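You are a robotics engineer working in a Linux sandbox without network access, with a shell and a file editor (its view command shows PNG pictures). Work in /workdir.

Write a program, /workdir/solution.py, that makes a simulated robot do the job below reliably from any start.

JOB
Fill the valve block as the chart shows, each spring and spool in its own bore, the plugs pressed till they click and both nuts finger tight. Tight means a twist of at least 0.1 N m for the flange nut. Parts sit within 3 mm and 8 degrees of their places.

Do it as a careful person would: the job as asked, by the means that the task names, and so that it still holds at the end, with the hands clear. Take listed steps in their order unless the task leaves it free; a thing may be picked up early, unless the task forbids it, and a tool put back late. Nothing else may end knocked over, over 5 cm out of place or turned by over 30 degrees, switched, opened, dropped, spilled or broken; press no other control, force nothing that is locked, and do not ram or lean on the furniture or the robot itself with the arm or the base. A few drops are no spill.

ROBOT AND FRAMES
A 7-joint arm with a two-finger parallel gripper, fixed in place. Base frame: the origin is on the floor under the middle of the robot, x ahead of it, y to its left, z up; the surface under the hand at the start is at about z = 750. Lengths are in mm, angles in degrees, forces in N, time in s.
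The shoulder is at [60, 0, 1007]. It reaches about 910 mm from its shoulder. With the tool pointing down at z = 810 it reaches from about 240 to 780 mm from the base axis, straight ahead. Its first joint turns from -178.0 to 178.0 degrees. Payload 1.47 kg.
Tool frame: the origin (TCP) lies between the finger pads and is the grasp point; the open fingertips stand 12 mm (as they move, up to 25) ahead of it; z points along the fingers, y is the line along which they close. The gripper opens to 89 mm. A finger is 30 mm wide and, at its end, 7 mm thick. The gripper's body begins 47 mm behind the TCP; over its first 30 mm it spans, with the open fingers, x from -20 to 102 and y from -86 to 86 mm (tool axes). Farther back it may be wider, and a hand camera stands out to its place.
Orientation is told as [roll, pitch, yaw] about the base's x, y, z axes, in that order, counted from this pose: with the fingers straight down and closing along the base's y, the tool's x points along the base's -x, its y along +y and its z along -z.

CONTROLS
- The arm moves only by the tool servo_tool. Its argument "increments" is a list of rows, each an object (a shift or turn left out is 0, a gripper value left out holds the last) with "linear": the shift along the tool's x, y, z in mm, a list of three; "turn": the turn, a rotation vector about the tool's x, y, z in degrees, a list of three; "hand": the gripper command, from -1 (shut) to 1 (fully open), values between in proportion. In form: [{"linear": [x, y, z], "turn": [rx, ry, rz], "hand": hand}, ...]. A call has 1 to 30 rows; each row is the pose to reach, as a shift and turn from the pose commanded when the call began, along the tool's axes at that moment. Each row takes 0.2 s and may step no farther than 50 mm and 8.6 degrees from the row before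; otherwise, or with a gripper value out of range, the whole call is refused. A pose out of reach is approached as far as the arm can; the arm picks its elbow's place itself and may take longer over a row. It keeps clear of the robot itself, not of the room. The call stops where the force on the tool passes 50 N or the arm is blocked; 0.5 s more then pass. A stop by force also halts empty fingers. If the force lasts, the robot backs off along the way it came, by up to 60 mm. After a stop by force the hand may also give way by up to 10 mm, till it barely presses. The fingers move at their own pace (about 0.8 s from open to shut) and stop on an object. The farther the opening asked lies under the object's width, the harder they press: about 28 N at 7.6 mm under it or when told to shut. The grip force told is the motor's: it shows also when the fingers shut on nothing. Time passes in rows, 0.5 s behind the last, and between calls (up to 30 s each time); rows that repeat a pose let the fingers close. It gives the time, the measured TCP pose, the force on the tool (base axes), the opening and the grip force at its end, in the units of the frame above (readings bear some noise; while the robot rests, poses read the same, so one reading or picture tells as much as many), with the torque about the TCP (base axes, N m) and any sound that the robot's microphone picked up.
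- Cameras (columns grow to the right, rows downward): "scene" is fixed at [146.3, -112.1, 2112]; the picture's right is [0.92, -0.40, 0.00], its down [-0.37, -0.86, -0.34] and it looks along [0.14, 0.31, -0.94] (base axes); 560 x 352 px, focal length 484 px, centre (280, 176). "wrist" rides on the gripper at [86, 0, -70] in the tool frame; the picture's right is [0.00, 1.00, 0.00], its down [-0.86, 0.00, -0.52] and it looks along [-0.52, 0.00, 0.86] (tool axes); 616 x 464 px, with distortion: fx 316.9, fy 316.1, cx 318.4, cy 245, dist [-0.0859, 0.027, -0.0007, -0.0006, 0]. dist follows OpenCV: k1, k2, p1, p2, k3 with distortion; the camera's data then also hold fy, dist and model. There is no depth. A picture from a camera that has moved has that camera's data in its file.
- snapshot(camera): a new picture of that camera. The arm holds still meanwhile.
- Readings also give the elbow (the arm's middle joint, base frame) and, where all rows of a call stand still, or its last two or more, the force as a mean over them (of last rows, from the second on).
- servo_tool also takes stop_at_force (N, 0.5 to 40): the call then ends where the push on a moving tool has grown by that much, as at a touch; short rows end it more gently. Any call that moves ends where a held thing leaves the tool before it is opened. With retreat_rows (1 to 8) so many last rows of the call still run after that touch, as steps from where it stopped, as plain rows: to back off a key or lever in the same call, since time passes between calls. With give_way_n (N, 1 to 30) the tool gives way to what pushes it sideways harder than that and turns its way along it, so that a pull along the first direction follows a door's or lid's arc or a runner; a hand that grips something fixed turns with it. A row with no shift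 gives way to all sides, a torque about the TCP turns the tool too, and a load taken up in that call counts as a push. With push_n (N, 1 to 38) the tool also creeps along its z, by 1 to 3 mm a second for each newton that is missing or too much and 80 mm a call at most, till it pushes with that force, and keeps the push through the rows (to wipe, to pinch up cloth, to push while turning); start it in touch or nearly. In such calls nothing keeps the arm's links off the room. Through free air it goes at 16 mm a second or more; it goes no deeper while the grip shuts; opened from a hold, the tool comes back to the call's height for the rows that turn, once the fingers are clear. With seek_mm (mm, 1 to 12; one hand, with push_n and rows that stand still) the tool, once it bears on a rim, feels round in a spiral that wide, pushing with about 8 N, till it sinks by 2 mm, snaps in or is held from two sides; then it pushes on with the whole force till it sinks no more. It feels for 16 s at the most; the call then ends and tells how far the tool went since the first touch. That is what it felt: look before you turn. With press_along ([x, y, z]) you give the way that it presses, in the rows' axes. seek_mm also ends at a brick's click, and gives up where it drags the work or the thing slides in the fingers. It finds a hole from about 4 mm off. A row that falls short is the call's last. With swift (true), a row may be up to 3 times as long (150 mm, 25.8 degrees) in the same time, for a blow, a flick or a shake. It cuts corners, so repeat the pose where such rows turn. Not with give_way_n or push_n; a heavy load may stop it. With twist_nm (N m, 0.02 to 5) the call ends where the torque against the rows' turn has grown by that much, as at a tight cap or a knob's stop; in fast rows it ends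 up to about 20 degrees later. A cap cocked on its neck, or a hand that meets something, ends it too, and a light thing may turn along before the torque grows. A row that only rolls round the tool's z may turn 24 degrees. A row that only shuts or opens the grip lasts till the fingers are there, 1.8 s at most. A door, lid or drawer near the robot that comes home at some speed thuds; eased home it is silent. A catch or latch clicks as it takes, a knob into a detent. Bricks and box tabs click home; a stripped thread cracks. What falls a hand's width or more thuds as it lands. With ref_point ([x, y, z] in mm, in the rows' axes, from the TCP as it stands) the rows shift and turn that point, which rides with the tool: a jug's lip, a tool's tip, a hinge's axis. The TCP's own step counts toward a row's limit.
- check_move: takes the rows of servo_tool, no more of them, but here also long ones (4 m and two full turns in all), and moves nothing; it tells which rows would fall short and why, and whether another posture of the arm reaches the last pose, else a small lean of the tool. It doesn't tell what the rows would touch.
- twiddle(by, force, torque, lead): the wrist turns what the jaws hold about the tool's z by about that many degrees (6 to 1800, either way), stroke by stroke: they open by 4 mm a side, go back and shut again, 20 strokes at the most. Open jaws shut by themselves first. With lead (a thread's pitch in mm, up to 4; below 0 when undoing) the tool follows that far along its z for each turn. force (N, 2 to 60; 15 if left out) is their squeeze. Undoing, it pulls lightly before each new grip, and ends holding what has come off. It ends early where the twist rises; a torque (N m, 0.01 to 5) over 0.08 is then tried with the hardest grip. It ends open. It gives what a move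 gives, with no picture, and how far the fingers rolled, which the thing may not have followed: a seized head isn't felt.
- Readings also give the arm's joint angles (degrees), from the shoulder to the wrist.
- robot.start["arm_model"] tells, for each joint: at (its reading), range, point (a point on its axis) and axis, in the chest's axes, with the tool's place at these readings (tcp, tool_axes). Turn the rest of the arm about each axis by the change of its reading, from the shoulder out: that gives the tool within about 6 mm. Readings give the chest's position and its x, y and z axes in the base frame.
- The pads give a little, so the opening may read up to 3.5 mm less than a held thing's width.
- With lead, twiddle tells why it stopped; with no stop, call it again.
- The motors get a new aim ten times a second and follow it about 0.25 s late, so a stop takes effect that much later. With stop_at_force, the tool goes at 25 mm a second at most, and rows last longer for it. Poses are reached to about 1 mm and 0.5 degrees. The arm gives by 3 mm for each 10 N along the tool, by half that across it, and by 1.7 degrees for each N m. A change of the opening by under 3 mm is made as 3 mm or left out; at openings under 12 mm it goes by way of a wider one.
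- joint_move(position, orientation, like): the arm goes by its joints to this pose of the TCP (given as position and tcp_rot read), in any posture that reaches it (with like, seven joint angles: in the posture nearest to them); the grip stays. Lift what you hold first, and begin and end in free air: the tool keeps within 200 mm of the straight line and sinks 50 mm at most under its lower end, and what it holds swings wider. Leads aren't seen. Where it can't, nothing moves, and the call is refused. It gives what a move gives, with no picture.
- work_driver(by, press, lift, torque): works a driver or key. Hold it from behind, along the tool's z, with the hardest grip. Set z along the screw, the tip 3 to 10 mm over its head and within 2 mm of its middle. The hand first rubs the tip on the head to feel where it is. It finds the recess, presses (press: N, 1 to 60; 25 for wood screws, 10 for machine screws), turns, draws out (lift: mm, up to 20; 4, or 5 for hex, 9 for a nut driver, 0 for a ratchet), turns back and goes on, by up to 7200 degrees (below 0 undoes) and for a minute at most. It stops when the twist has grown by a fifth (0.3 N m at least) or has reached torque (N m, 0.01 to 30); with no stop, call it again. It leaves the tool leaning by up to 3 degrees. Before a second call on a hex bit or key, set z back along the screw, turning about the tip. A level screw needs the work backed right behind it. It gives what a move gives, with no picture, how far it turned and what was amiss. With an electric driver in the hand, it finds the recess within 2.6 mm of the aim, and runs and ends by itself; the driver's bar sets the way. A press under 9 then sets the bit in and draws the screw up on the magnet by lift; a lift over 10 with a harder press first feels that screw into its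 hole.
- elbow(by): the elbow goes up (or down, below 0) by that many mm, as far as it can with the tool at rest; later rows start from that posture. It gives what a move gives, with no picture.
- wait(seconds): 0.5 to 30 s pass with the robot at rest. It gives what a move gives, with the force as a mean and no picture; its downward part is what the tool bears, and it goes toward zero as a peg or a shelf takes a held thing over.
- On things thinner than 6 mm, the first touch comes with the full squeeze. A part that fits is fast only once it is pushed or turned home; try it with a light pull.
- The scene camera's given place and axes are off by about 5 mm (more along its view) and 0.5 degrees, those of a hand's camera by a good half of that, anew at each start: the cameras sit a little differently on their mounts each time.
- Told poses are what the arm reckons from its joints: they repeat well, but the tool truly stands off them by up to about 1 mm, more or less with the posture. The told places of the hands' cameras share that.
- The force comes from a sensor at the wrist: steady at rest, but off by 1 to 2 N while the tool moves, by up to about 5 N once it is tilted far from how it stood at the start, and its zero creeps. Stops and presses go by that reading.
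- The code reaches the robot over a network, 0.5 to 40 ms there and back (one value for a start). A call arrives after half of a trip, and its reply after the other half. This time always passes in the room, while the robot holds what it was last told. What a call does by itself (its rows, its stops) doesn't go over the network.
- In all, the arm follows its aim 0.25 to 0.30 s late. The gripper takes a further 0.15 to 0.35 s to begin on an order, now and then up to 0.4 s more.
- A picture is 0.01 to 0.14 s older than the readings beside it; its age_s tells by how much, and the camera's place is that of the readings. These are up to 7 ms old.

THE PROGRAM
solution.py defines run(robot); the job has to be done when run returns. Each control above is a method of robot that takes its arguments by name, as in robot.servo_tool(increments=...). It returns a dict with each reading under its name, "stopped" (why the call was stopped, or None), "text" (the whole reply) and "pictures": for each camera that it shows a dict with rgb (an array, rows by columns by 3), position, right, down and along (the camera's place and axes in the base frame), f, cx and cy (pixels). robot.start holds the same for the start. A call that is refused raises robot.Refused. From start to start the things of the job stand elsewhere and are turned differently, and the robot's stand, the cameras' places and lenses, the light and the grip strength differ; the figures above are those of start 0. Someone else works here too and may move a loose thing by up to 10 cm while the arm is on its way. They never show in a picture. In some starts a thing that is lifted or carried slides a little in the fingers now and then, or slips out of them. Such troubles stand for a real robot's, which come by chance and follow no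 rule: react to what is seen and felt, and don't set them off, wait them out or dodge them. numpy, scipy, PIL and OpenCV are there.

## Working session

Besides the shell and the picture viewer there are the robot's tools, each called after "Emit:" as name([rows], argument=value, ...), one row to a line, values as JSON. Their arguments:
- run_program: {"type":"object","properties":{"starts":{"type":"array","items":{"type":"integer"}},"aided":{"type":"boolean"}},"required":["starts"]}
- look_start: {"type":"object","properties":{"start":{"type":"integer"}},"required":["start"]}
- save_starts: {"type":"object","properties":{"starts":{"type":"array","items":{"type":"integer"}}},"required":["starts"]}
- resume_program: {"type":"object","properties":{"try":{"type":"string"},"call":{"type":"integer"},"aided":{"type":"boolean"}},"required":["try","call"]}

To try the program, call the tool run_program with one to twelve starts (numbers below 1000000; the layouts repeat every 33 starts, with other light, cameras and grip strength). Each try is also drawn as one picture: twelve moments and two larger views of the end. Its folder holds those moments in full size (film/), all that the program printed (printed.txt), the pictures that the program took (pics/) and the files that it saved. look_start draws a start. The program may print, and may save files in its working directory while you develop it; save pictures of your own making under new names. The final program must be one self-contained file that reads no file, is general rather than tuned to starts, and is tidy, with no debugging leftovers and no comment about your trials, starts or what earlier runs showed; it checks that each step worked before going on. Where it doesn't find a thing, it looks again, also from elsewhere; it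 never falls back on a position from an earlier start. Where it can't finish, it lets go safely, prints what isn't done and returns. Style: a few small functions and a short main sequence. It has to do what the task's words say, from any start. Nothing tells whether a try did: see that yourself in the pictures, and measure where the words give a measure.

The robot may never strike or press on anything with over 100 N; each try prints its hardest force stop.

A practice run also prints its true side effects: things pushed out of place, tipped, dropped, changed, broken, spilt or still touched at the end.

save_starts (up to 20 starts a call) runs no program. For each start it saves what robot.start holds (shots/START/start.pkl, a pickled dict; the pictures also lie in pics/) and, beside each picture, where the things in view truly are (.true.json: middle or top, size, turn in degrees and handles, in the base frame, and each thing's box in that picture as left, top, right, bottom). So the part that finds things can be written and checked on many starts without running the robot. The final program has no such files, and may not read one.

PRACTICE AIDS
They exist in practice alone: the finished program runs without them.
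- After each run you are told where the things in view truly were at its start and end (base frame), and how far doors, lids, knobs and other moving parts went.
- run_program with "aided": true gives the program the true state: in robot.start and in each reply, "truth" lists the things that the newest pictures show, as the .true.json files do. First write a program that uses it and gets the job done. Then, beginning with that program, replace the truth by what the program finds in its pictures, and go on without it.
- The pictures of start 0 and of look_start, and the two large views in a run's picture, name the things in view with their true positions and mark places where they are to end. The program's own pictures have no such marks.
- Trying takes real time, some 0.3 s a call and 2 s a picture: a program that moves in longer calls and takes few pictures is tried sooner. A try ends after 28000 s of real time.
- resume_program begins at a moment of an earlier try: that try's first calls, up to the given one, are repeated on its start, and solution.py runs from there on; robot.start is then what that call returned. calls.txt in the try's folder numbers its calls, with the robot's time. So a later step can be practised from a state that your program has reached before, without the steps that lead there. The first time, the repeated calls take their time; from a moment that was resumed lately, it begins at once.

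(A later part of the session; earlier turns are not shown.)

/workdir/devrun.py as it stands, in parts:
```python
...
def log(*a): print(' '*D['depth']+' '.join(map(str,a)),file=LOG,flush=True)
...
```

Emit:
run_program(starts=[0,1,2,3,4,5,6,9,12,16,18,27], aided=true)

```text
start 0: the program ran to its end; ended at 1279 s after 554 calls; force stops 0; side effects: none; picture: runs/016_start0/film.png
truly, at the start (base frame, mm): purple spring middle [476.0, 225.0, 761.0], turned -93.0 degrees; gold spool middle [366.0, 174.0, 771.0], turned 30.0 degrees; blue spring middle [224.0, 239.0, 763.0], turned -150.0 degrees; silver spool middle [520.0, 359.0, 769.0], turned -3.0 degrees; yellow spring middle [302.0, 179.0, 760.0], turned -73.0 degrees; red spool middle [105.0, 511.0, 772.0], turned -154.0 degrees; green spring middle [213.0, 585.0, 762.0], turned 117.0 degrees; black spool middle [235.0, 622.0, 770.0], turned -132.0 degrees; retaining bar middle [566.0, 120.0, 764.0], turned -45.0 degrees; bore plug middle [418.0, 145.0, 760.0], turned 114.0 degrees; bore plug middle [372.0, 261.0, 760.0], turned -113.0 degrees; bore plug middle [545.0, 222.0, 760.0], turned 75.0 degrees; bore plug middle [308.0, 273.0, 760.0], turned -157.0 degrees; flange nut middle [481.0, 103.0, 755.0], turned 161.0 degrees; flange nut middle [552.0, -56.0, 755.0], turned -79.0 degrees
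truly, at the end (base frame, mm): retaining bar middle [460.0, 332.0, 849.0], turned -45.0 degrees; flange nut middle [403.0, 389.0, 857.0], turned 175.0 degrees; flange nut middle [516.0, 276.0, 857.0], turned -82.0 degrees; valve chart middle [575.0, 515.0, 908.0], turned -51.0 degrees; pinion pin middle [682.0, -88.0, 772.0], turned -45.0 degrees
truly, parts that move: blue mailer right inner wall turns from 90 (shut) to 0 (open) degrees: 0 at the start, 0 to 0 on the way, 0 at the end; blue mailer right wall top turns from 90 (shut) to 0 (open) degrees: 0 at the start, 0 to 0 on the way, 0 at the end; blue mailer right back ear turns from 90 (shut) to 0 (open) degrees: 0 at the start, 0 to 0 on the way, 0 at the end; blue mailer right outer wall turns from 90 (shut) to 0 (open) degrees: -0 at the start, -0 to -0 on the way, -0 at the end; blue mailer right front ear turns from 90 (shut) to 0 (open) degrees: -0 at the start, -0 to -0 on the way, -0 at the end; blue mailer right lid wing turns from 90 (shut) to 0 (open) degrees: 0 at the start, 0 to 0 on the way, 0 at the end
there is no free way for the hand
the bore plug is no longer where it was
there is no free way for the hand

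start 1: the program ran to its end; ended at 1327 s after 584 calls; force stops 0; side effects: none; picture: runs/016_start1/film.png
truly, at the start (base frame, mm): purple spring middle [203.0, 497.0, 761.0], turned 48.0 degrees; gold spool middle [502.0, 255.0, 771.0], turned 66.0 degrees; blue spring middle [344.0, 550.0, 763.0], turned -128.0 degrees; silver spool middle [418.0, 543.0, 769.0], turned 11.0 degrees; yellow spring middle [548.0, 199.0, 760.0], turned 76.0 degrees; red spool middle [391.0, 221.0, 772.0], turned 137.0 degrees; green spring middle [571.0, 53.0, 762.0], turned -47.0 degrees; black spool middle [511.0, 175.0, 770.0], turned 118.0 degrees; retaining bar middle [672.0, 85.0, 764.0], turned -45.0 degrees; bore plug middle [533.0, 92.0, 760.0], turned -54.0 degrees; bore plug middle [438.0, 212.0, 760.0], turned -172.0 degrees; bore plug middle [660.0, 301.0, 760.0], turned 50.0 degrees; bore plug middle [416.0, 128.0, 760.0], turned 146.0 degrees; flange nut middle [712.0, 200.0, 755.0], turned -169.0 degrees; flange nut middle [714.0, 127.0, 755.0], turned -136.0 degrees
truly, at the end (base frame, mm): retaining bar middle [566.0, 297.0, 849.0], turned -45.0 degrees; flange nut middle [622.0, 240.0, 857.0], turned -173.0 degrees; flange nut middle [509.0, 354.0, 857.0], turned -124.0 degrees; valve chart middle [633.0, 537.0, 908.0], turned -42.0 degrees; pinion pin middle [788.0, -123.0, 772.0], turned -45.0 degrees
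the purple spring is no longer where it was
the yellow spring is not in the fingers
there is no free way for the hand
there is no free way for the hand

start 2: the program ran to its end; ended at 1226 s after 503 calls; force stops 0; side effects: none; picture: runs/016_start2/film.png
truly, at the start (base frame, mm): purple spring middle [487.0, 14.0, 761.0], turned 51.0 degrees; gold spool middle [652.0, 102.0, 771.0], turned 60.0 degrees; blue spring middle [391.0, 38.0, 763.0], turned 90.0 degrees; silver spool middle [685.0, -8.0, 769.0], turned 132.0 degrees; yellow spring middle [608.0, -145.0, 766.0], turned -61.0 degrees; green spring middle [700.0, 256.0, 762.0], turned -147.0 degrees; black spool middle [405.0, -116.0, 770.0], turned 4.0 degrees; retaining bar middle [535.0, -265.0, 764.0], turned -90.0 degrees; bore plug middle [453.0, -383.0, 760.0], turned -29.0 degrees; bore plug middle [599.0, -299.0, 760.0], turned -29.0 degrees; bore plug middle [546.0, -34.0, 760.0], turned -55.0 degrees; bore plug middle [467.0, -325.0, 760.0], turned -45.0 degrees; flange nut middle [456.0, -45.0, 755.0], turned 71.0 degrees; flange nut middle [740.0, -251.0, 755.0], turned 129.0 degrees
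truly, at the end (base frame, mm): retaining bar middle [610.0, -40.0, 849.0], turned -90.0 degrees; flange nut middle [610.0, 40.0, 857.0], turned 54.0 degrees; flange nut middle [610.0, -120.0, 857.0], turned 115.0 degrees; valve chart middle [847.0, 49.0, 908.0], turned -85.0 degrees; pinion pin middle [470.0, -494.0, 772.0], turned -90.0 degrees
truly, parts that move: blue mailer right inner wall turns from 90 (shut) to 0 (open) degrees: 0 at the start, 0 to 0 on the way, 0 at the end; blue mailer right wall top turns from 90 (shut) to 0 (open) degrees: 0 at the start, 0 to 0 on the way, 0 at the end; blue mailer right back ear turns from 90 (shut) to 0 (open) degrees: 0 at the start, 0 to 0 on the way, 0 at the end; blue mailer right front ear turns from 90 (shut) to 0 (open) degrees: -0 at the start, -0 to -0 on the way, -0 at the end; blue mailer right outer wall turns from 90 (shut) to 0 (open) degrees: -0 at the start, -0 to -0 on the way, -0 at the end; blue mailer right lid wing turns from 90 (shut) to 0 (open) degrees: 0 at the start, 0 to 0 on the way, 0 at the end
there is no free way for the hand
there is no free way for the hand

start 3: the program ran to its end; ended at 383 s after 243 calls; force stops 0; side effects: none; picture: runs/016_start3/film.png
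truly, at the start (base frame, mm): purple spring middle [338.0, 298.0, 761.0], turned -93.0 degrees; gold spool middle [413.0, 482.0, 771.0], turned 67.0 degrees; blue spring middle [401.0, 525.0, 763.0], turned 10.0 degrees; silver spool middle [568.0, 250.0, 769.0], turned 83.0 degrees; yellow spring middle [472.0, 227.0, 760.0], turned 166.0 degrees; red spool middle [389.0, 301.0, 772.0], turned -67.0 degrees; green spring middle [334.0, 576.0, 762.0], turned -169.0 degrees; black spool middle [495.0, 366.0, 758.0], turned 136.0 degrees; retaining bar middle [672.0, 156.0, 764.0], turned -45.0 degrees; bore plug middle [407.0, 360.0, 760.0], turned -114.0 degrees; bore plug middle [493.0, 120.0, 760.0], turned 139.0 degrees; bore plug middle [744.0, 221.0, 760.0], turned 123.0 degrees; bore plug middle [818.0, 180.0, 760.0], turned -23.0 degrees; flange nut middle [688.0, -37.0, 755.0], turned -26.0 degrees; flange nut middle [512.0, 262.0, 755.0], turned -72.0 degrees; seal kit middle [191.0, 629.0, 759.0], turned 41.0 degrees
truly, at the end (base frame, mm): gold spool middle [528.0, 406.0, 802.0], turned -33.0 degrees; silver spool middle [553.0, 381.0, 804.0], turned 102.0 degrees; red spool middle [579.0, 355.0, 801.0], turned -82.0 degrees; green spring middle [604.0, 330.0, 776.0], turned 80.0 degrees; black spool middle [495.0, 366.0, 758.0], turned 136.0 degrees; retaining bar middle [672.0, 156.0, 764.0], turned -45.0 degrees; bore plug middle [407.0, 360.0, 760.0], turned -114.0 degrees; bore plug middle [493.0, 120.0, 760.0], turned 139.0 degrees; bore plug middle [744.0, 221.0, 760.0], turned 123.0 degrees; bore plug middle [818.0, 180.0, 760.0], turned -23.0 degrees; flange nut middle [688.0, -37.0, 755.0], turned -26.0 degrees; flange nut middle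 [512.0, 262.0, 755.0], turned -72.0 degrees; valve chart middle [605.0, 580.0, 908.0], turned -47.0 degrees
truly, parts that move: blue mailer right lid wing turns from 90 (shut) to 0 (open) degrees: 0 at the start, 0 to 0 on the way, 0 at the end; blue mailer right inner wall turns from 90 (shut) to 0 (open) degrees: 0 at the start, 0 to 0 on the way, 0 at the end
there is no room to look at the black spool
there is no room to look at the black spool
there is no room to look at the black spool
there is no room to look at the black spool

start 4: the program ran to its end; ended at 485 s after 320 calls; force stops 0; side effects: none; picture: runs/016_start4/film.png
truly, at the start (base frame, mm): purple spring middle [393.0, 562.0, 761.0], turned 0.0 degrees; gold spool middle [206.0, 462.0, 775.0], turned 109.0 degrees; blue spring middle [4.0, 591.0, 763.0], turned -3.0 degrees; silver spool middle [469.0, 505.0, 769.0], turned -166.0 degrees; yellow spring middle [130.0, 759.0, 760.0], turned -129.0 degrees; red spool middle [257.0, 440.0, 772.0], turned 87.0 degrees; green spring middle [324.0, 573.0, 768.0], turned 166.0 degrees; black spool middle [209.0, 372.0, 770.0], turned -86.0 degrees; retaining bar middle [495.0, 262.0, 764.0], turned -45.0 degrees; bore plug middle [668.0, 476.0, 760.0], turned -113.0 degrees; bore plug middle [278.0, 387.0, 760.0], turned -148.0 degrees; bore plug middle [600.0, 163.0, 760.0], turned 135.0 degrees; bore plug middle [659.0, 260.0, 760.0], turned 109.0 degrees; flange nut middle [286.0, 596.0, 755.0], turned 160.0 degrees; flange nut middle [377.0, 238.0, 755.0], turned -46.0 degrees; valve chart middle [517.0, 695.0, 908.0], turned -41.0 degrees
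truly, at the end (base frame, mm): gold spool middle [351.0, 512.0, 802.0], turned 167.0 degrees; silver spool middle [376.0, 486.0, 804.0], turned -119.0 degrees; yellow spring middle [130.0, 759.0, 760.0], turned -129.0 degrees; red spool middle [257.0, 440.0, 772.0], turned 87.0 degrees; green spring middle [324.0, 573.0, 768.0], turned 166.0 degrees; black spool middle [209.0, 372.0, 770.0], turned -86.0 degrees; retaining bar middle [495.0, 262.0, 764.0], turned -45.0 degrees; bore plug middle [668.0, 476.0, 760.0], turned -113.0 degrees; bore plug middle [278.0, 387.0, 760.0], turned -148.0 degrees; bore plug middle [600.0, 163.0, 760.0], turned 135.0 degrees; bore plug middle [659.0, 260.0, 760.0], turned 109.0 degrees; flange nut middle [286.0, 596.0, 755.0], turned 160.0 degrees; valve chart middle [517.0, 695.0, 908.0], turned -41.0 degrees; seal kit middle [14.0, 735.0, 759.0], turned 41.0 degrees
truly, parts that move: blue mailer right inner wall turns from 90 (shut) to 0 (open) degrees: 0 at the start, 0 to 0 on the way, 0 at the end
the hand did not get where it was going
the hand did not get where it was going
the hand did not get where it was going
the hand did not get where it was going

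start 5: the program ran to its end; ended at 1216 s after 537 calls; force stops 0; side effects: none; picture: runs/016_start5/film.png
truly, at the start (base frame, mm): purple spring middle [222.0, 503.0, 761.0], turned 141.0 degrees; gold spool middle [534.0, 325.0, 771.0], turned 150.0 degrees; blue spring middle [286.0, 403.0, 763.0], turned -46.0 degrees; silver spool middle [612.0, 277.0, 769.0], turned 36.0 degrees; yellow spring middle [498.0, 549.0, 760.0], turned -23.0 degrees; red spool middle [311.0, 384.0, 772.0], turned -49.0 degrees; green spring middle [422.0, 272.0, 762.0], turned -68.0 degrees; black spool middle [232.0, 554.0, 770.0], turned -150.0 degrees; retaining bar middle [707.0, 191.0, 764.0], turned -45.0 degrees; bore plug middle [514.0, 195.0, 760.0], turned 45.0 degrees; bore plug middle [730.0, 358.0, 760.0], turned -142.0 degrees; bore plug middle [752.0, 243.0, 760.0], turned -149.0 degrees; bore plug middle [719.0, 296.0, 760.0], turned 54.0 degrees; flange nut middle [480.0, 382.0, 755.0], turned 58.0 degrees; flange nut middle [834.0, 199.0, 755.0], turned 31.0 degrees; seal kit middle [226.0, 665.0, 759.0], turned 41.0 degrees
truly, at the end (base frame, mm): retaining bar middle [601.0, 403.0, 849.0], turned -45.0 degrees; flange nut middle [544.0, 460.0, 857.0], turned -5.0 degrees; flange nut middle [658.0, 346.0, 857.0], turned 40.0 degrees; valve chart middle [815.0, 532.0, 908.0], turned -29.0 degrees; pinion pin middle [823.0, -17.0, 772.0], turned -45.0 degrees
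truly, parts that move: blue mailer right inner wall turns from 90 (shut) to 0 (open) degrees: 0 at the start, 0 to 0 on the way, 0 at the end; blue mailer right wall top turns from 90 (shut) to 0 (open) degrees: 0 at the start, 0 to 0 on the way, 0 at the end; blue mailer right front ear turns from 90 (shut) to 0 (open) degrees: -0 at the start, -0 to -0 on the way, -0 at the end; blue mailer right outer wall turns from 90 (shut) to 0 (open) degrees: -0 at the start, -0 to -0 on the way, -0 at the end
the yellow spring is not in the fingers
there is no free way for the hand
there is no free way for the hand

start 6: the program ran to its end; ended at 287 s after 174 calls; force stops 0; side effects: none; picture: runs/016_start6/film.png
truly, at the start (base frame, mm): purple spring middle [531.0, 271.0, 761.0], turned -117.0 degrees; gold spool middle [524.0, 231.0, 771.0], turned -83.0 degrees; blue spring middle [566.0, 259.0, 758.0], turned -91.0 degrees; silver spool middle [393.0, 632.0, 769.0], turned 177.0 degrees; yellow spring middle [488.0, 215.0, 760.0], turned -135.0 degrees; red spool middle [447.0, 230.0, 772.0], turned 21.0 degrees; green spring middle [410.0, 346.0, 762.0], turned -179.0 degrees; black spool middle [599.0, 93.0, 770.0], turned -40.0 degrees; retaining bar middle [535.0, 35.0, 764.0], turned -90.0 degrees; bore plug middle [510.0, 175.0, 760.0], turned 154.0 degrees; bore plug middle [406.0, 12.0, 760.0], turned 167.0 degrees; bore plug middle [616.0, -61.0, 760.0], turned 115.0 degrees; bore plug middle [719.0, 88.0, 760.0], turned -2.0 degrees; flange nut middle [467.0, 330.0, 755.0], turned -152.0 degrees; flange nut middle [568.0, 309.0, 755.0], turned 137.0 degrees
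truly, at the end (base frame, mm): gold spool middle [610.0, 314.0, 802.0], turned -13.0 degrees; blue spring middle [566.0, 259.0, 758.0], turned -91.0 degrees; silver spool middle [393.0, 632.0, 769.0], turned 177.0 degrees; yellow spring middle [488.0, 215.0, 760.0], turned -135.0 degrees; red spool middle [447.0, 230.0, 772.0], turned 21.0 degrees; green spring middle [410.0, 346.0, 762.0], turned -179.0 degrees; black spool middle [599.0, 93.0, 770.0], turned -40.0 degrees; retaining bar middle [535.0, 35.0, 764.0], turned -90.0 degrees; bore plug middle [510.0, 175.0, 760.0], turned 154.0 degrees; bore plug middle [406.0, 12.0, 760.0], turned 167.0 degrees; bore plug middle [616.0, -61.0, 760.0], turned 115.0 degrees; bore plug middle [719.0, 88.0, 760.0], turned -2.0 degrees; flange nut middle [467.0, 330.0, 755.0], turned -152.0 degrees; flange nut middle [568.0, 309.0, 755.0], turned 137.0 degrees
truly, parts that move: blue mailer right inner wall turns from 90 (shut) to 0 (open) degrees: 0 at the start, 0 to 0 on the way, 0 at the end; blue mailer right wall top turns from 90 (shut) to 0 (open) degrees: 0 at the start, 0 to 0 on the way, 0 at the end; blue mailer right back ear turns from 90 (shut) to 0 (open) degrees: 0 at the start, 0 to 0 on the way, 0 at the end
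there is no free way for the hand
there is no free way for the hand
there is no free way for the hand
there is no free way for the hand

start 9: the program ran to its end; ended at 149 s after 95 calls; force stops 0; side effects: none; picture: runs/016_start9/film.png
truly, at the start (base frame, mm): purple spring middle [419.0, 271.0, 761.0], turned 63.0 degrees; gold spool middle [440.0, 457.0, 771.0], turned -72.0 degrees; blue spring middle [499.0, 190.0, 763.0], turned 75.0 degrees; silver spool middle [366.0, 291.0, 769.0], turned -72.0 degrees; yellow spring middle [410.0, 613.0, 760.0], turned -166.0 degrees; red spool middle [463.0, 516.0, 772.0], turned 154.0 degrees; green spring middle [480.0, 340.0, 762.0], turned 114.0 degrees; black spool middle [515.0, 300.0, 770.0], turned -138.0 degrees; retaining bar middle [707.0, 120.0, 764.0], turned -45.0 degrees; bore plug middle [650.0, 73.0, 760.0], turned 99.0 degrees; bore plug middle [706.0, 336.0, 760.0], turned -115.0 degrees; bore plug middle [551.0, 201.0, 760.0], turned -61.0 degrees; bore plug middle [743.0, 181.0, 760.0], turned 109.0 degrees; flange nut middle [615.0, 205.0, 755.0], turned -43.0 degrees; flange nut middle [644.0, 393.0, 755.0], turned 20.0 degrees
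truly, at the end (base frame, mm): gold spool middle [440.0, 457.0, 771.0], turned -72.0 degrees; blue spring middle [499.0, 190.0, 763.0], turned 75.0 degrees; silver spool middle [366.0, 291.0, 769.0], turned -72.0 degrees; yellow spring middle [410.0, 613.0, 760.0], turned -166.0 degrees; red spool middle [463.0, 516.0, 772.0], turned 154.0 degrees; green spring middle [480.0, 340.0, 762.0], turned 114.0 degrees; black spool middle [515.0, 300.0, 770.0], turned -138.0 degrees; retaining bar middle [707.0, 120.0, 764.0], turned -45.0 degrees; bore plug middle [706.0, 336.0, 760.0], turned -115.0 degrees; bore plug middle [551.0, 201.0, 760.0], turned -61.0 degrees; bore plug middle [743.0, 181.0, 760.0], turned 109.0 degrees; valve chart middle [681.0, 562.0, 908.0], turned -41.0 degrees; seal kit middle [226.0, 594.0, 759.0], turned 41.0 degrees; blue mailer right inner wall middle [155.0, 654.0, 751.0], turned to 0.0 degrees (shut 90.0, open 0.0); blue mailer right wall top middle [130.0, 679.0, 751.0], turned to 0.0 degrees (shut 90.0, open 0.0)
truly, parts that move: blue mailer right inner wall turns from 90 (shut) to 0 (open) degrees: 0 at the start, 0 to 0 on the way, 0 at the end; blue mailer right wall top turns from 90 (shut) to 0 (open) degrees: 0 at the start, 0 to 0 on the way, 0 at the end
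the hand did not get where it was going
the hand did not get where it was going
the hand did not get where it was going
the hand did not get where it was going

start 12: the program ran to its end; ended at 133 s after 69 calls; force stops 0; side effects: valve spring0 is still touched; picture: runs/016_start12/film.png
truly, at the start (base frame, mm): purple spring middle [448.0, 425.0, 757.0], turned 121.0 degrees; gold spool middle [491.0, 504.0, 771.0], turned -123.0 degrees; blue spring middle [639.0, 116.0, 763.0], turned -141.0 degrees; silver spool middle [642.0, 338.0, 769.0], turned -22.0 degrees; yellow spring middle [630.0, 443.0, 760.0], turned -8.0 degrees; red spool middle [432.0, 510.0, 772.0], turned 99.0 degrees; green spring middle [489.0, 124.0, 762.0], turned 42.0 degrees; black spool middle [447.0, 355.0, 758.0], turned -90.0 degrees; retaining bar middle [485.0, -115.0, 764.0], turned -90.0 degrees; bore plug middle [390.0, 176.0, 760.0], turned -151.0 degrees; bore plug middle [576.0, -125.0, 760.0], turned 117.0 degrees; bore plug middle [419.0, 81.0, 760.0], turned 42.0 degrees; bore plug middle [625.0, -8.0, 760.0], turned 37.0 degrees; flange nut middle [437.0, 154.0, 755.0], turned -144.0 degrees; flange nut middle [516.0, 67.0, 755.0], turned 27.0 degrees; seal kit middle [480.0, 560.0, 759.0], turned -4.0 degrees
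truly, at the end (base frame, mm): purple spring middle [501.0, 147.0, 882.0], turned 10.0 degrees; gold spool middle [491.0, 504.0, 771.0], turned -123.0 degrees; silver spool middle [642.0, 338.0, 769.0], turned -22.0 degrees; yellow spring middle [630.0, 443.0, 760.0], turned -8.0 degrees; red spool middle [432.0, 510.0, 772.0], turned 99.0 degrees; green spring middle [489.0, 124.0, 762.0], turned 42.0 degrees; black spool middle [447.0, 355.0, 758.0], turned -90.0 degrees; retaining bar middle [485.0, -115.0, 764.0], turned -90.0 degrees; bore plug middle [390.0, 176.0, 760.0], turned -151.0 degrees; bore plug middle [419.0, 81.0, 760.0], turned 42.0 degrees; flange nut middle [437.0, 154.0, 755.0], turned -144.0 degrees; flange nut middle [516.0, 67.0, 755.0], turned 27.0 degrees; valve chart middle [785.0, 64.0, 908.0], turned -92.0 degrees
the hand did not get where it was going

start 16: the program ran to its end; ended at 287 s after 165 calls; force stops 0; side effects: valve spool1 is still touched; picture: runs/016_start16/film.png
truly, at the start (base frame, mm): purple spring middle [322.0, 626.0, 761.0], turned -47.0 degrees; gold spool middle [192.0, 461.0, 771.0], turned 162.0 degrees; blue spring middle [426.0, 398.0, 763.0], turned -176.0 degrees; silver spool middle [394.0, 546.0, 759.0], turned -133.0 degrees; yellow spring middle [140.0, 491.0, 760.0], turned 80.0 degrees; red spool middle [457.0, 558.0, 772.0], turned 5.0 degrees; green spring middle [371.0, 258.0, 762.0], turned -56.0 degrees; black spool middle [545.0, 488.0, 770.0], turned 137.0 degrees; retaining bar middle [601.0, 226.0, 764.0], turned -45.0 degrees; bore plug middle [304.0, 377.0, 760.0], turned 19.0 degrees; bore plug middle [719.0, 245.0, 760.0], turned 3.0 degrees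; bore plug middle [664.0, 396.0, 760.0], turned -28.0 degrees; bore plug middle [402.0, 327.0, 760.0], turned 7.0 degrees; flange nut middle [581.0, 318.0, 755.0], turned -120.0 degrees; flange nut middle [350.0, 305.0, 755.0], turned 128.0 degrees
truly, at the end (base frame, mm): gold spool middle [457.0, 476.0, 802.0], turned -140.0 degrees; silver spool middle [467.0, 434.0, 867.0], turned 56.0 degrees; yellow spring middle [140.0, 491.0, 760.0], turned 80.0 degrees; red spool middle [457.0, 558.0, 772.0], turned 5.0 degrees; green spring middle [371.0, 258.0, 762.0], turned -56.0 degrees; black spool middle [545.0, 488.0, 770.0], turned 137.0 degrees; retaining bar middle [601.0, 226.0, 764.0], turned -45.0 degrees; bore plug middle [304.0, 377.0, 760.0], turned 19.0 degrees; bore plug middle [719.0, 245.0, 760.0], turned 3.0 degrees; bore plug middle [664.0, 396.0, 760.0], turned -28.0 degrees; flange nut middle [581.0, 318.0, 755.0], turned -120.0 degrees; flange nut middle [350.0, 305.0, 755.0], turned 128.0 degrees; valve chart middle [639.0, 607.0, 908.0], turned -46.0 degrees
truly, parts that move: blue mailer right inner wall turns from 90 (shut) to 0 (open) degrees: 0 at the start, 0 to 0 on the way, 0 at the end
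the hand did not get where it was going

start 18: the program ran to its end; ended at 263 s after 115 calls; force stops 0; side effects: none; picture: runs/016_start18/film.png
truly, at the start (base frame, mm): purple spring middle [330.0, 536.0, 757.0], turned -108.0 degrees; blue spring middle [583.0, 313.0, 763.0], turned 135.0 degrees; silver spool middle [277.0, 443.0, 769.0], turned 76.0 degrees; yellow spring middle [330.0, 500.0, 760.0], turned -13.0 degrees; red spool middle [304.0, 394.0, 772.0], turned 12.0 degrees; green spring middle [441.0, 574.0, 762.0], turned -34.0 degrees; black spool middle [602.0, 209.0, 770.0], turned 176.0 degrees; retaining bar middle [742.0, 156.0, 764.0], turned -45.0 degrees; bore plug middle [660.0, 80.0, 760.0], turned -10.0 degrees; bore plug middle [573.0, 253.0, 760.0], turned 173.0 degrees; bore plug middle [858.0, 213.0, 760.0], turned -179.0 degrees; bore plug middle [637.0, 131.0, 760.0], turned -89.0 degrees; flange nut middle [566.0, 360.0, 755.0], turned -87.0 degrees; flange nut middle [740.0, 235.0, 755.0], turned -148.0 degrees
truly, at the end (base frame, mm): purple spring middle [316.0, 627.0, 757.0], turned -48.0 degrees; blue spring middle [583.0, 313.0, 763.0], turned 135.0 degrees; silver spool middle [277.0, 443.0, 769.0], turned 76.0 degrees; yellow spring middle [330.0, 500.0, 760.0], turned -13.0 degrees; red spool middle [304.0, 394.0, 772.0], turned 12.0 degrees; green spring middle [441.0, 574.0, 762.0], turned -34.0 degrees; black spool middle [602.0, 209.0, 770.0], turned 176.0 degrees; retaining bar middle [742.0, 156.0, 764.0], turned -45.0 degrees; bore plug middle [660.0, 80.0, 760.0], turned -10.0 degrees; bore plug middle [573.0, 253.0, 760.0], turned 173.0 degrees; bore plug middle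 [858.0, 213.0, 760.0], turned -179.0 degrees; bore plug middle [637.0, 131.0, 760.0], turned -89.0 degrees; flange nut middle [566.0, 360.0, 755.0], turned -87.0 degrees; flange nut middle [740.0, 235.0, 755.0], turned -148.0 degrees; seal kit middle [262.0, 629.0, 759.0], turned 41.0 degrees; blue mailer right inner wall middle [190.0, 689.0, 751.0], turned to 0.0 degrees (shut 90.0, open 0.0)
truly, parts that move: blue mailer right inner wall turns from 90 (shut) to 0 (open) degrees: 0 at the start, 0 to 0 on the way, 0 at the end
the purple spring is not in the fingers
there is no way to take hold of the purple spring
there is no way to take hold of the purple spring
there is no way to take hold of the purple spring

start 27: the program ran to its end; ended at 1253 s after 523 calls; force stops 0; side effects: none; picture: runs/016_start27/film.png
truly, at the start (base frame, mm): purple spring middle [466.0, 32.0, 761.0], turned -52.0 degrees; gold spool middle [664.0, 42.0, 757.0], turned 103.0 degrees; blue spring middle [456.0, 126.0, 763.0], turned -103.0 degrees; silver spool middle [394.0, 42.0, 769.0], turned 53.0 degrees; yellow spring middle [580.0, 370.0, 760.0], turned -24.0 degrees; red spool middle [403.0, 234.0, 772.0], turned -70.0 degrees; green spring middle [676.0, 311.0, 762.0], turned 31.0 degrees; black spool middle [433.0, 297.0, 770.0], turned 80.0 degrees; retaining bar middle [535.0, -165.0, 764.0], turned -90.0 degrees; bore plug middle [654.0, -306.0, 760.0], turned 30.0 degrees; bore plug middle [692.0, -72.0, 760.0], turned 107.0 degrees; bore plug middle [522.0, -298.0, 760.0], turned -41.0 degrees; bore plug middle [474.0, 74.0, 760.0], turned 157.0 degrees; flange nut middle [646.0, 262.0, 755.0], turned 13.0 degrees; flange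 nut middle [621.0, -188.0, 755.0], turned 36.0 degrees
truly, at the end (base frame, mm): retaining bar middle [610.0, 59.0, 849.0], turned 90.0 degrees; flange nut middle [610.0, -20.0, 857.0], turned -50.0 degrees; flange nut middle [610.0, 140.0, 857.0], turned 25.0 degrees; valve chart middle [843.0, 71.0, 908.0], turned -96.0 degrees; pinion pin middle [470.0, -394.0, 772.0], turned -90.0 degrees
truly, parts that move: blue mailer right outer wall turns from 90 (shut) to 0 (open) degrees: -0 at the start, -0 to -0 on the way, -0 at the end; blue mailer right inner wall turns from 90 (shut) to 0 (open) degrees: 0 at the start, 0 to 0 on the way, 0 at the end; blue mailer right back ear turns from 90 (shut) to 0 (open) degrees: 0 at the start, 0 to 0 on the way, 0 at the end; blue mailer right lid wing turns from 90 (shut) to 0 (open) degrees: 0 at the start, 0 to 0 on the way, 0 at the end; blue mailer right front ear turns from 90 (shut) to 0 (open) degrees: -0 at the start, -0 to -0 on the way, -0 at the end; blue mailer right wall top turns from 90 (shut) to 0 (open) degrees: 0 at the start, 0 to 0 on the way, 0 at the end
there is no free way for the hand
there is no free way for the hand
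```

```bash
cd /workdir; for s in 4 9 12 16; do echo "== $s"; grep -B4 -A2 -m1 "out of reach" runs/016_start$s/log.txt | cut -c1-420; done; for s in 0 6; do echo "== $s"; grep -B3 -m1 "no free way" runs/016_start$s/log.txt | cut -c1-250; done
```

```text
== 4
  look 73  j [-16 -26  28  24]
  look 74  j [-52 -26  29 -12]
  look 75  j [-119  -14   26   -9]
  look 76  j [-112  -33   26   27]
  . servo_tool {} [-69.1  29.2 143.3] [0.2, -0.2, -0.4] [0.05, 0.01, 0.02] gap 88.8  {'out of reach, approached as far as the arm can': 'row 6 (row 6: joint 1 at its end (1 is at the shoulder); short by 27.0 mm and 0.0 degrees)'} [175.4, -50.7, -90.5, 107.5, -80.1, 62.2, 63.4]
      []
  . servo_tool {} [-69.1  29.5 142.8] [0.3, -0.1, 0.0] [0.01, 0.05, 0.03] gap 88.8  {'out of reach, approached as far as the arm can': 'row 2 (row 2: joint 1 at its end (1 is at the shoulder); short by 30.0 mm and 0.0 degrees)'} [175.5, -50.6, -90.7, 107.4, -80.0, 62.1, 63.2]
== 9
 look 22  j [-96 -58  77  26]
 in block: [('purple sp', [-54.4, 0.2], 764.0, 0)]
drop_in -> True
drop_in( gold spool -54.00) call 79 t128
  . servo_tool {} [-179.7  -26.9   23.1] [0.1, -0.1, 0.0] [0.0, 0.0, -0.01] gap 22.8  {'out of reach, approached as far as the arm can': 'row 9 (row 9: joint 1 at its end (1 is at the shoulder); short by 19.0 mm and 6.0 degrees)'} [175.2, -72.5, -92.2, 90.3, -72.6, 87.7, 88.8]
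      []
  . servo_tool {} [-179.7  -26.9   23.1] [0.2, 0.0, -0.1] [0.0, 0.01, 0.0] gap 22.8  {'out of reach, approached as far as the arm can': 'row 2 (row 2: joint 1 at its end (1 is at the shoulder); short by 18.0 mm and 5.0 degrees)'} [175.2, -72.4, -92.3, 90.3, -72.6, 87.6, 89.2]
== 12
 take( <move c8.2 lean 52/-38 side 121/45 grip -6,4 goal [-54.   0.  13.]>) call 59 t97
  look 19  j [-74 -31 -39  84]
  settled -> <purple spring [-314.7 -112.4  -77.2] ax-0.00 s0.74 err[0.3 0.2 0.3]t90>
  lower -> 0.25
 . servo_tool {} [-19.6 -44.4  66.9] [0.3, -0.4, -0.4] [0.08, 0.1, -0.05] gap 13.7  {'out of reach, approached as far as the arm can': 'row 5 (row 5: joint 6 at its end (1 is at the shoulder); short by 24.0 mm and 0.0 degrees)'} [166.0, -68.2, -126.7, 48.1, 165.5, -94.8, -112.6]
     []
 . servo_tool {} [-20.3 -42.9  66.5] [0.3, -0.3, -0.4] [0.06, 0.12, -0.03] gap 13.7  {'out of reach, approached as far as the arm can': 'row 2 (row 2: joint 5, 6 at its end (1 is at the shoulder); short by 30.0 mm and 0.0 degrees)'} [169.7, -66.1, -138.8, 46.3, 175.3, -94.8, -117.9]
== 16
 take( <move c1.3 lean 0/0 side 60/90 grip 0,10 goal [-18.    0.   -7.5]>) call 156 t268
  look 40  j [-106  -46   61   30]
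  settled -> <silver spool [ 260.5 -187.4  -64.5] ax1.00 s0.87 err[-0.2  0.1  0. ]t0>
  lower -> 0.58
 . servo_tool {} [-16.8 -24.   68.2] [-0.8, -0.4, -1.0] [0.07, -0.12, -0.01] gap 17.0  {'out of reach, approached as far as the arm can': 'row 13 (row 13: joint 1 at its end (1 is at the shoulder); short by 24.0 mm and 0.0 degrees)'} [175.1, -65.5, -93.1, 87.1, -65.5, 88.2, 36.4]
     []
 . servo_tool {} [-16.6 -23.5  69.4] [-1.0, 0.2, -0.9] [-0.01, -0.16, -0.01] gap 17.0  {'out of reach, approached as far as the arm can': 'row 2 (row 2: joint 1 at its end (1 is at the shoulder); short by 24.0 mm and 0.0 degrees)'} [175.1, -65.5, -93.0, 86.9, -65.4, 88.2, 36.3]
== 0
     []
press_plug -> True
press_plug( bore plug -18.00) call 325 t604
  TROUBLE there is no free way for the hand
== 6
    <bore plug [172.4 109.4 -74. ] ax1.00 s0.87 err[ 0.2 -0.2  0. ]t0>
    <flange nut [ -69.3 -142.8  -78.5] ax1.00 s0.86 err[ 0.3 -0.2  0. ]t0>
    <flange nut [-48.  -42.8 -78.5] ax1.00 s0.77 err[-0.8 -0.6  0. ]t0>
  TROUBLE there is no free way for the hand
```

```bash
cd /workdir && for s in 0 1 2 5 27 3 4 9 16 18 6; do echo -n "$s: "; grep -oE "j \[ *-?[0-9]+" runs/016_start$s/log.txt | sed 's/j \[ *//' | awk 'NR%4==0' | tr '\n' ' '; echo; done; grep -E "look|take|_in\(" runs/016_start9/log.txt | sed -n 12,32p | cut -c1-150; python - <<'E'
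import pickle
s=pickle.load(open('shots/0/start.pkl','rb'))
import pprint; pprint.pprint(s['arm_model'],width=200,compact=True)
E
```

```text
0: 41 21 8 34 24 7 18 -12 13 -38 -33 -32 -41 -42 -40 6 -42 -52 -27 -29 -26 -21 -3 5 -39 18 -16 -53 -38 -27 -4 16 
1: 73 70 12 52 30 27 27 13 -22 -8 3 -14 25 26 11 -7 -8 64 98 39 63 71 49 65 67 99 139 138 108 99 128 125 116 
2: -6 -36 -38 -29 -28 3 -10 -17 -2 -9 32 52 35 0 -16 -10 2 18 23 13 7 22 13 -4 22 -30 -12 
5: -1 -22 -59 -16 -44 -23 -36 -30 -32 -33 -33 -45 -49 -46 -61 -73 -43 -42 -45 -42 -35 -62 -35 -47 -46 -48 -38 -41 12 11 
27: 10 -24 -23 -12 -18 -35 -27 -3 3 -5 -6 16 -3 -8 17 -22 -18 -18 1 1 5 -5 -56 -54 -69 -71 24 -1 
3: 16 -6 -31 -8 -26 8 -11 -10 -4 -9 -9 1 -6 -16 
4: 37 8 5 20 30 40 17 21 33 20 -17 -12 -23 -31 -19 -48 -57 -29 -112 -76 -86 -75 
9: -16 -35 -60 -99 -116 
16: 24 -2 -23 -1 -2 2 -21 -20 -5 -106 
18: -15 -36 -120 -34 -68 -58 -56 -60 
6: 20 -11 -11 10 8 15 -1 -26 -30 -4 -31 -28 
 look 12  j [-60 -64  43  39]
look 13  j [-116  -47   77  104]
look 14  j [-105  -58   83   18]
look 15  j [-106  -58   85   10]
look 16  j [-99 -66  90 -79]
drop_in( purple spring -54.00) call 52 t84
  look 17  j [-97 -50  59  94]
  look 18  j [-91 -62  71  12]
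 look_closely -> <purple spring [ -85.9 -171.6  -73. ] ax1.00 s0.71 err[0.3 0.8 0. ]t0>
 take( <move c1.0 lean 0/0 side 75/0 grip -8,-1 goal [-54.  -0.   3.]>) call 59 t94
  look 19  j [-96 -59  65  48]
 look 20 held off [-0.4  0.  -0.2] tilt [0] gap 13.5 j [-116  -47   77  105]
 look 21  j [-104  -58   84   20]
 look 22  j [-96 -58  77  26]
drop_in( gold spool -54.00) call 79 t128
drop_in( gold spool -54.00) call 83 t135
drop_in( gold spool -54.00) call 87 t140
drop_in( gold spool -54.00) call 91 t144
{'at': [56.19, -28.68, 0.27, 124.44, 0.0, 84.36, -123.57],
 'axis': [[0.0, 0.0, 1.0], [-0.8309, 0.5564, 0.0], [-0.2671, -0.3988, 0.8773], [-0.8332, 0.553, -0.0022], [0.5504, 0.8289, -0.1002], [-0.8332, 0.553, -0.0023], [0.0008, -0.0029, -1.0]],
 'point': [[60.0, 0.0, 0.0], [60.0, 0.0, 0.0], [-18.3, -116.9, 257.0], [7.2, -78.5, 282.2], [199.8, 212.0, 325.0], [199.8, 212.0, 325.0], [241.9, 275.0, 227.9]],
 'range': [[-175.0, 175.0], [-116.0, 118.0], [-175.0, 175.0], [-3.0, 181.0], [-175.0, 175.0], [-95.0, 178.0], [-175.0, 175.0]],
 'slides': [False, False, False, False, False, False, False],
 'tcp': [242.1, 274.6, 78.1],
 'tool_axes': [[-1.0, 0.0001, -0.0008], [0.0001, 1.0, -0.0029], [0.0008, -0.0029, -1.0]]}
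```

```bash
cd /workdir && grep -B1 -A1 "elbow" runs/015_start0/log.txt | cut -c1-330 | head -24; grep -n "elbow" runs/015_start0/calls.txt | head -3
```

```text
survey [-0.41  1.74 -0.38 -0.03  0.29  0.71  2.56] [459.54 331.27 834.  ]
 . elbow {'by': 150} [ -1.8   1.5 123.1] [0.1, -0.3, 0.1] [0.04, 0.02, 0.0] gap 88.8  {'out of reach, approached as far as the arm can': 'row 1'} [2.2, 12.9, 40.9, 106.2, -9.1, 64.1, -88.9]
     []
--
 look 9  j [34 -2 20  7]
 . elbow {'by': 150} [-89.9  22.2 141.4] [-0.2, -0.6, -0.3] [0.05, -0.05, 0.0] gap 88.8  {'out of reach, approached as far as the arm can': 'row 1'} [15.6, -4.5, 34.1, 132.9, -1.5, 19.6, 6.9]
     []
 look 10  j [ 43 -40  34  57]
 . elbow {'by': 150} [-300.    22.1  141.9] [-0.2, -0.5, -0.1] [0.04, -0.04, -0.01] gap 88.8  {'out of reach, approached as far as the arm can': 'row 1'} [31.9, 10.8, 43.0, 115.4, -39.8, 34.4, 57.0]
     []
 look 11  j [42 -4 32 46]
 . elbow {'by': 150} [-309.3 -177.   141.9] [-0.2, -0.5, -0.2] [0.04, -0.04, -0.01] gap 88.8  {'out of reach, approached as far as the arm can': 'row 1'} [75.6, -22.0, 13.5, 145.6, -27.9, 36.2, 64.3]
     []
--
drop_in( purple spring -54.00) call 44 t82
  . elbow {'by': 150} [ 0.3  0.2 36.3] [0.2, -0.1, -0.3] [0.02, 0.04, 0.0] gap 24.4  {'out of reach, approached as far as the arm can': 'row 1'} [71.5, 18.5, -34.2, 113.7, 13.1, 51.3, -14.1]
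      []
  look 13  j [-40  13  45 -10]
  . elbow {'by': 150} [ 89.9 -60.3   9.5] [0.0, -0.2, -0.2] [0.04, 0.01, 0.0] gap 24.4  {'out of reach, approached as far as the arm can': 'row 1'} [67.3, 14.5, -40.2, 124.8, 13.2, 45.0, -9.7]
      []
--
drop_in( gold spool -54.00) call 69 t126
  . elbow {'by': 150} [-46.4   0.6  50.1] [-0.1, -0.4, 0.2] [0.06, -0.01, 0.0] gap 22.4  {'out of reach, approached as far as the arm can': 'row 1'} [74.5, 16.8, -31.9, 112.9, 10.9, 53.6, 82.4]
      []
14:14 25.5 s elbow
30:30 46.8 s elbow
34:34 51.0 s elbow
```

```bash
cd /workdir && cat > lg.sh <<'E'
#!/bin/bash
# compact log: lg.sh run_dir from_pattern nlines width
grep -vE "^ *look [0-9]+  j|^ *\[\]$|elbow|^   +<|^ +\['stopped" $1/log.txt | sed -E 's/stopped in row [0-9]+: the force on the tool changed by as much.*/TOUCH/; s/stopped in row [0-9]+: it sank and bears again[^{]*/SANK/; s/stop_at_force/f/; s/servo_tool //; s/ +/ /g; s/look_closely/lc/; s/first_move -> //; s/ j \[.*//' | grep -A${3:-1000} -m1 -E "${2:-.}" | cut -c1-${4:-170}
E
./lg.sh runs/016_start6 "blue spring -18" 8; echo; ./lg.sh runs/016_start18 "purple spring -54" 16; echo;  ./lg.sh runs/016_start1 "purple spring -54" 8; echo; ./lg.sh runs/016_start1 "yellow spring 18" 14; echo; ./lg.sh runs/016_start5 "yellow spring 18" 14
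```

```text
drop_in( blue spring -18.00) call 105 t176
 settled -> <blue spring [70.6 23.3 7.2] ax0.00 s0.31 err[ 67.2 -69.3 83.2]t90>
 lc -> None
 survey [ 1.77 1.08 2.93 -0.13 -0.07 0.49 2.57] [610. 260.33 834. ]
 settled -> <blue spring [-50.9 -9.2 8.4] ax0.00 s0.16 err[34.8 52.2 84.4]t90>
 lc -> None
 survey [ 1.77 1.08 2.93 -0.13 -0.07 0.49 2.57] [610. 260.33 834. ]
 TROUBLE there is no free way for the hand
 TROUBLE there is no free way for the hand

drop_in( purple spring -54.00) call 52 t83
 settled -> <purple spring [-335.6 -97.6 -77.2] ax-0.00 s0.72 err[-0.6 0.3 0.3]t90>
 lc -> <purple spring [-335.6 -97.6 -77.2] ax-0.00 s0.72 err[-0.6 0.3 0.3]t90>
 <move c6.5 lean -38/52 side -153/135 grip 4,3 goal [-54. 0. 15.]>
 take( <move c6.5 lean -38/52 side -153/135 grip 4,3 goal [-54. 0. 15.]>) call 59 t95
 settled -> <purple spring [-334.9 -96.9 -77.2] ax-0.00 s0.78 err[0.4 0.3 0.3]t90>
 lower -> -1.05
 TROUBLE the purple spring is not in the fingers
 TROUBLE the purple spring is not in the fingers
drop_in( purple spring -54.00) call 67 t123
 survey [-2.98 -0.48 0.08 -0.41 0.21 0.14 2.65] [635.88 368.31 834. ]
 settled -> <purple spring [-409.6 -43.5 -77.2] ax-0.00 s0.69 err[-0.8 -0.1 -0.2]t90>
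 lc -> <purple spring [-409.6 -43.5 -77.2] ax-0.00 s0.69 err[-0.8 -0.1 -0.2]t90>
 None
 None
 TROUBLE there is no way to take hold of the purple spring
drop_in( purple spring -54.00) call 99 t193

drop_in( purple spring -54.00) call 52 t82
 settled -> <purple spring [-398. -113.8 -73. ] ax1.00 s0.93 err[ 0.9 -0.2 0. ]t0>
 lc -> <purple spring [-398. -113.8 -73. ] ax1.00 s0.93 err[ 0.9 -0.2 0. ]t0>
 <move c1.0 lean 0/0 side 135/-180 grip 8,-1 goal [-54. -0. 3.]>
 take( <move c1.0 lean 0/0 side 135/-180 grip 8,-1 goal [-54. -0. 3.]>) call 59 t95
 settled -> <purple spring [-396.6 -112.4 -73. ] ax1.00 s0.01 err[30.9 86.8 0. ]t0>
 TROUBLE the purple spring is no longer where it was
 TROUBLE the purple spring is no longer where it was
drop_in( purple spring -54.00) call 64 t104

drop_in( yellow spring 18.00) call 201 t350
 settled -> <yellow spring [ 56.7 -81.6 -74. ] ax1.00 s0.78 err[ 0.6 -0.5 0. ]t0>
 lc -> <yellow spring [ 56.7 -81.6 -74. ] ax1.00 s0.78 err[ 0.6 -0.5 0. ]t0>
 <move c1.0 lean 0/0 side 105/75 grip 0,0 goal [18. 0. 2.]>
 take( <move c1.0 lean 0/0 side 105/75 grip 0,0 goal [18. 0. 2.]>) call 207 t360
 settled -> <yellow spring [ 57.1 -81.7 -74. ] ax1.00 s0.71 err[ 0.8 -0.8 0. ]t0>
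 lower -> -0.30
 . {} [ 57.6 -81.6 63. ] [0.3, 0.5, 0.4] [-0.07, 0.05, 0.0] gap 0.0 stopped in row 4: the held thing left the tool; the commanded pose is now the measured one 
 TROUBLE the yellow spring is not in the fingers
drop_in( yellow spring 18.00) call 217 t377
 survey [ 1.21 0.96 -4.51 -0.21 0.1 -0.07 2.26] [566.03 296.33 834. ]
 settled -> <yellow spring [ 58.8 -87.5 -78. ] ax-0.00 s0.73 err[-0.1 -0.2 -0. ]t90>
 lc -> <yellow spring [ 58.8 -87.5 -78. ] ax-0.00 s0.73 err[-0.1 -0.2 -0. ]t90>
 None
 <move c0.4 lean 0/0 side 110/43 grip 0,-4 goal [ 250.2 -189.9 -78. ]>

drop_in( yellow spring 18.00) call 157 t262
 settled -> <yellow spring [-176.9 31. -74. ] ax1.00 s0.70 err[-0.1 1.2 0. ]t0>
 lc -> <yellow spring [-176.9 31. -74. ] ax1.00 s0.70 err[-0.1 1.2 0. ]t0>
 <move c1.6 lean 0/0 side 90/75 grip 0,0 goal [18. -0. 2.]>
 take( <move c1.6 lean 0/0 side 90/75 grip 0,0 goal [18. -0. 2.]>) call 163 t276
 settled -> <yellow spring [-176.5 30.7 -74. ] ax1.00 s0.73 err[-0.1 0.7 0. ]t0>
 lower -> -0.70
 TROUBLE the yellow spring is not in the fingers
 TROUBLE the yellow spring is not in the fingers
drop_in( yellow spring 18.00) call 171 t290
 survey [ 0.64 -2.31 0.34 -0.38 0.17 -0.1 2.34] [601.15 403.2 834. ]
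 settled -> <yellow spring [-250.3 14.7 -74. ] ax1.00 s0.72 err[0.5 0.5 0. ]t0>
 lc -> <yellow spring [-250.3 14.7 -74. ] ax1.00 s0.72 err[0.5 0.5 0. ]t0>
 <move c1.6 lean 0/0 side 105/75 grip 0,0 goal [18. -0. 2.]>
 take( <move c1.6 lean 0/0 side 105/75 grip 0,0 goal [18. -0. 2.]>) call 201 t334
```

```bash
cd /workdir && ./lg.sh runs/016_start1 "goal \[ 250" 22 | tail -19; echo; grep -E "^   +<blue spr" runs/016_start6/log.txt; for s in 0 1 2 5 27; do echo "== $s"; grep -h -m1 measure runs/016_start$s/log.txt; grep -oE "held off \[[^]]*\]" runs/016_start$s/log.txt | sed -E 's/held off //; s/ +/ /g' | tr -d '\n'; echo; done
```

```text
 set_down( <move c0.4 lean 0/0 side 110/43 grip 0,-4 goal [ 250.2 -189.9 -78. ]>) call 254 t455
 . {'f': 2.5} [ 250.2 -189.7 -56.8] [0.3, 0.2, 0.4] [-0.04, 0.02, 0.0] gap 12.0 TOUCH
 lower -> 1.00
 settled -> <yellow spring [ 252. -188.9 -76.5] ax-0.19 s0.85 err[ 1.1 -0.3 1.5]t90>
 lc -> <yellow spring [ 252. -188.9 -76.5] ax-0.19 s0.85 err[ 1.1 -0.3 1.5]t90>
 <move c5.6 lean 49/-30 side 43/0 grip -6,3 goal [18. 0. 10.]>
 take( <move c5.6 lean 49/-30 side 43/0 grip -6,3 goal [18. 0. 10.]>) call 265 t475
 settled -> <yellow spring [ 251.3 -189.4 -76.5] ax0.19 s0.59 err[ 0.3 -0.2 1.5]t90>
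 lower -> -0.12
 look 71 held off [-1.7 0.5 1.1] tilt [11] gap 12.0
 lower -> -0.27
 in block: [('yellow sp', [17.9, 0.4], 764.0, 0)]
drop_in -> True
drop_in( red spool 18.00) call 285 t521
 settled -> <red spool [ -70.2 -176.5 -61.5] ax1.00 s0.90 err[ 0.7 -0.1 0. ]t0>
 lc -> <red spool [ -70.2 -176.5 -61.5] ax1.00 s0.90 err[ 0.7 -0.1 0. ]t0>
 <move c1.4 lean 0/0 side 75/75 grip 0,13 goal [ 18. 0. -10.5]>
 take( <move c1.4 lean 0/0 side 75/75 grip 0,13 goal [ 18. 0. -10.5]>) call 291 t528
 settled -> <red spool [ -70.2 -176.7 -61.5] ax1.00 s0.93 err[ 0.6 -0.3 0. ]t0>

   <blue spring [ 83.4  20.  -72.6] ax-0.06 s0.65 err[ 63.8 -82.    3.4]t90>
    <blue spring [-51.4 -17.8 -72.6] ax0.19 s0.56 err[26.2 52.8  3.4]t90>
    <blue spring [  2.  -44.2 -73.8] ax0.06 s0.65 err[-0.2 -0.6  2.2]t90>
== 0
measure [-0.18 -0.02  0.  ] 0.13 [ 0.87  0.95 -0.26 -0.21 -0.02  0.44  2.4 ]
[-0.5 0. -0.7][0.7 0.3 0.2][ 0.6 -0.2 -0.5][ 0.8 -0.6 0.1][ 0.1 -0.7 0. ][ 1.1 -0.6 0.1][-0.8 -0.5 -0. ][ 0.7 -0.5 0.1][-0.1 -0.3 -0.1][ 0.2 -1. -0.2][-0.5 -1. 0.2][-1.1 -0.9 -0.3][-0.2 -0.7 0.7][ 0.3 -0.6 -0. ][ 0.7 -0.2 0.4]
== 1
measure [-0.1  -0.07  0.  ] -0.02 [ 1.21  0.96 -4.51 -0.21  0.1  -0.07  2.26]
[0.1 0.1 0.4][ 0.4 -0. 0.3][-0.2 -0.5 -0. ][ 0.1 -0.3 0.2][-1.7 0.5 1.1][-0.6 -0.5 -0.2][-0.8 -0.3 0.3][-0.5 -0.1 0.2][0.4 0.5 0.3][-0.2 -0. -0.1][ 0.1 -0.5 0.5][ 0.8 -0.3 -0. ][-0. 0.5 0.9][ 0.3 -1. -0.1][-0.5 -1.2 0.8]
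== 2
measure [ 0.08 -0.02  0.  ] 0.0 [-4.42  1.05  3.52  0.11  0.13  0.38  2.67]
[ 0. -0.1 0.1][ 0.3 0.4 -0.2][-0.6 -0.4 -0.3][ 0. -0.1 0. ][0.4 0.3 0.3][ 1.1 0.3 -0.1][-0.2 0.1 0.4][ 0. -0.1 -0.2][-0.3 0.7 0.2][-0.1 0.3 -0.2][-0.1 -0.6 0.2][ 0.3 0.1 -0.1][-0.5 -0.3 0.9][-0.2 0. -0.1][-0.6 -0.2 0.2]
== 5
measure [ 0.01 -0.    0.  ] -0.0 [ 0.64 -2.31  0.34 -0.38  0.17 -0.1   2.34]
[-0.1 0.4 -0.4][-0.8 -0.2 0.1][-0. -0.5 0.1][ 0.6 -0.8 -0.3][ 0. -0.4 -0.6][-0.1 0.1 -0.2][ 0.2 -0.3 0.4][-0.3 0. -0.5][0.4 0.3 0.3][-0.4 0.1 0. ][ 0.3 -0.6 0.1][ 0. -0.5 -0. ][-0.2 0.2 0.6][-0.6 -0.3 -0. ][-1.1 -0.1 0.7]
== 27
measure [ 0.04 -0.    0.  ] 0.01 [-1.72  1.14  4.83  0.01  0.26  0.02  0.71]
[ 0.5 -0. 0.3][ 1. -0.7 0.1][-1.9 -0.8 -0.1][-3.5 -0.9 -0.1][-1. -0.8 -0.2][-0.9 -0.7 0.5][-0. -0. -0.1][ 0.1 -0.5 0.5][ 0.4 -0.5 -0.2][ 0.1 -0.1 0.1][ 0.5 -0.9 -0.5][ 0.9 -0.4 -0.3][ 0.3 -0.6 0.7][-0.2 -0.6 0.1][-0.7 -1. 0. ]
```

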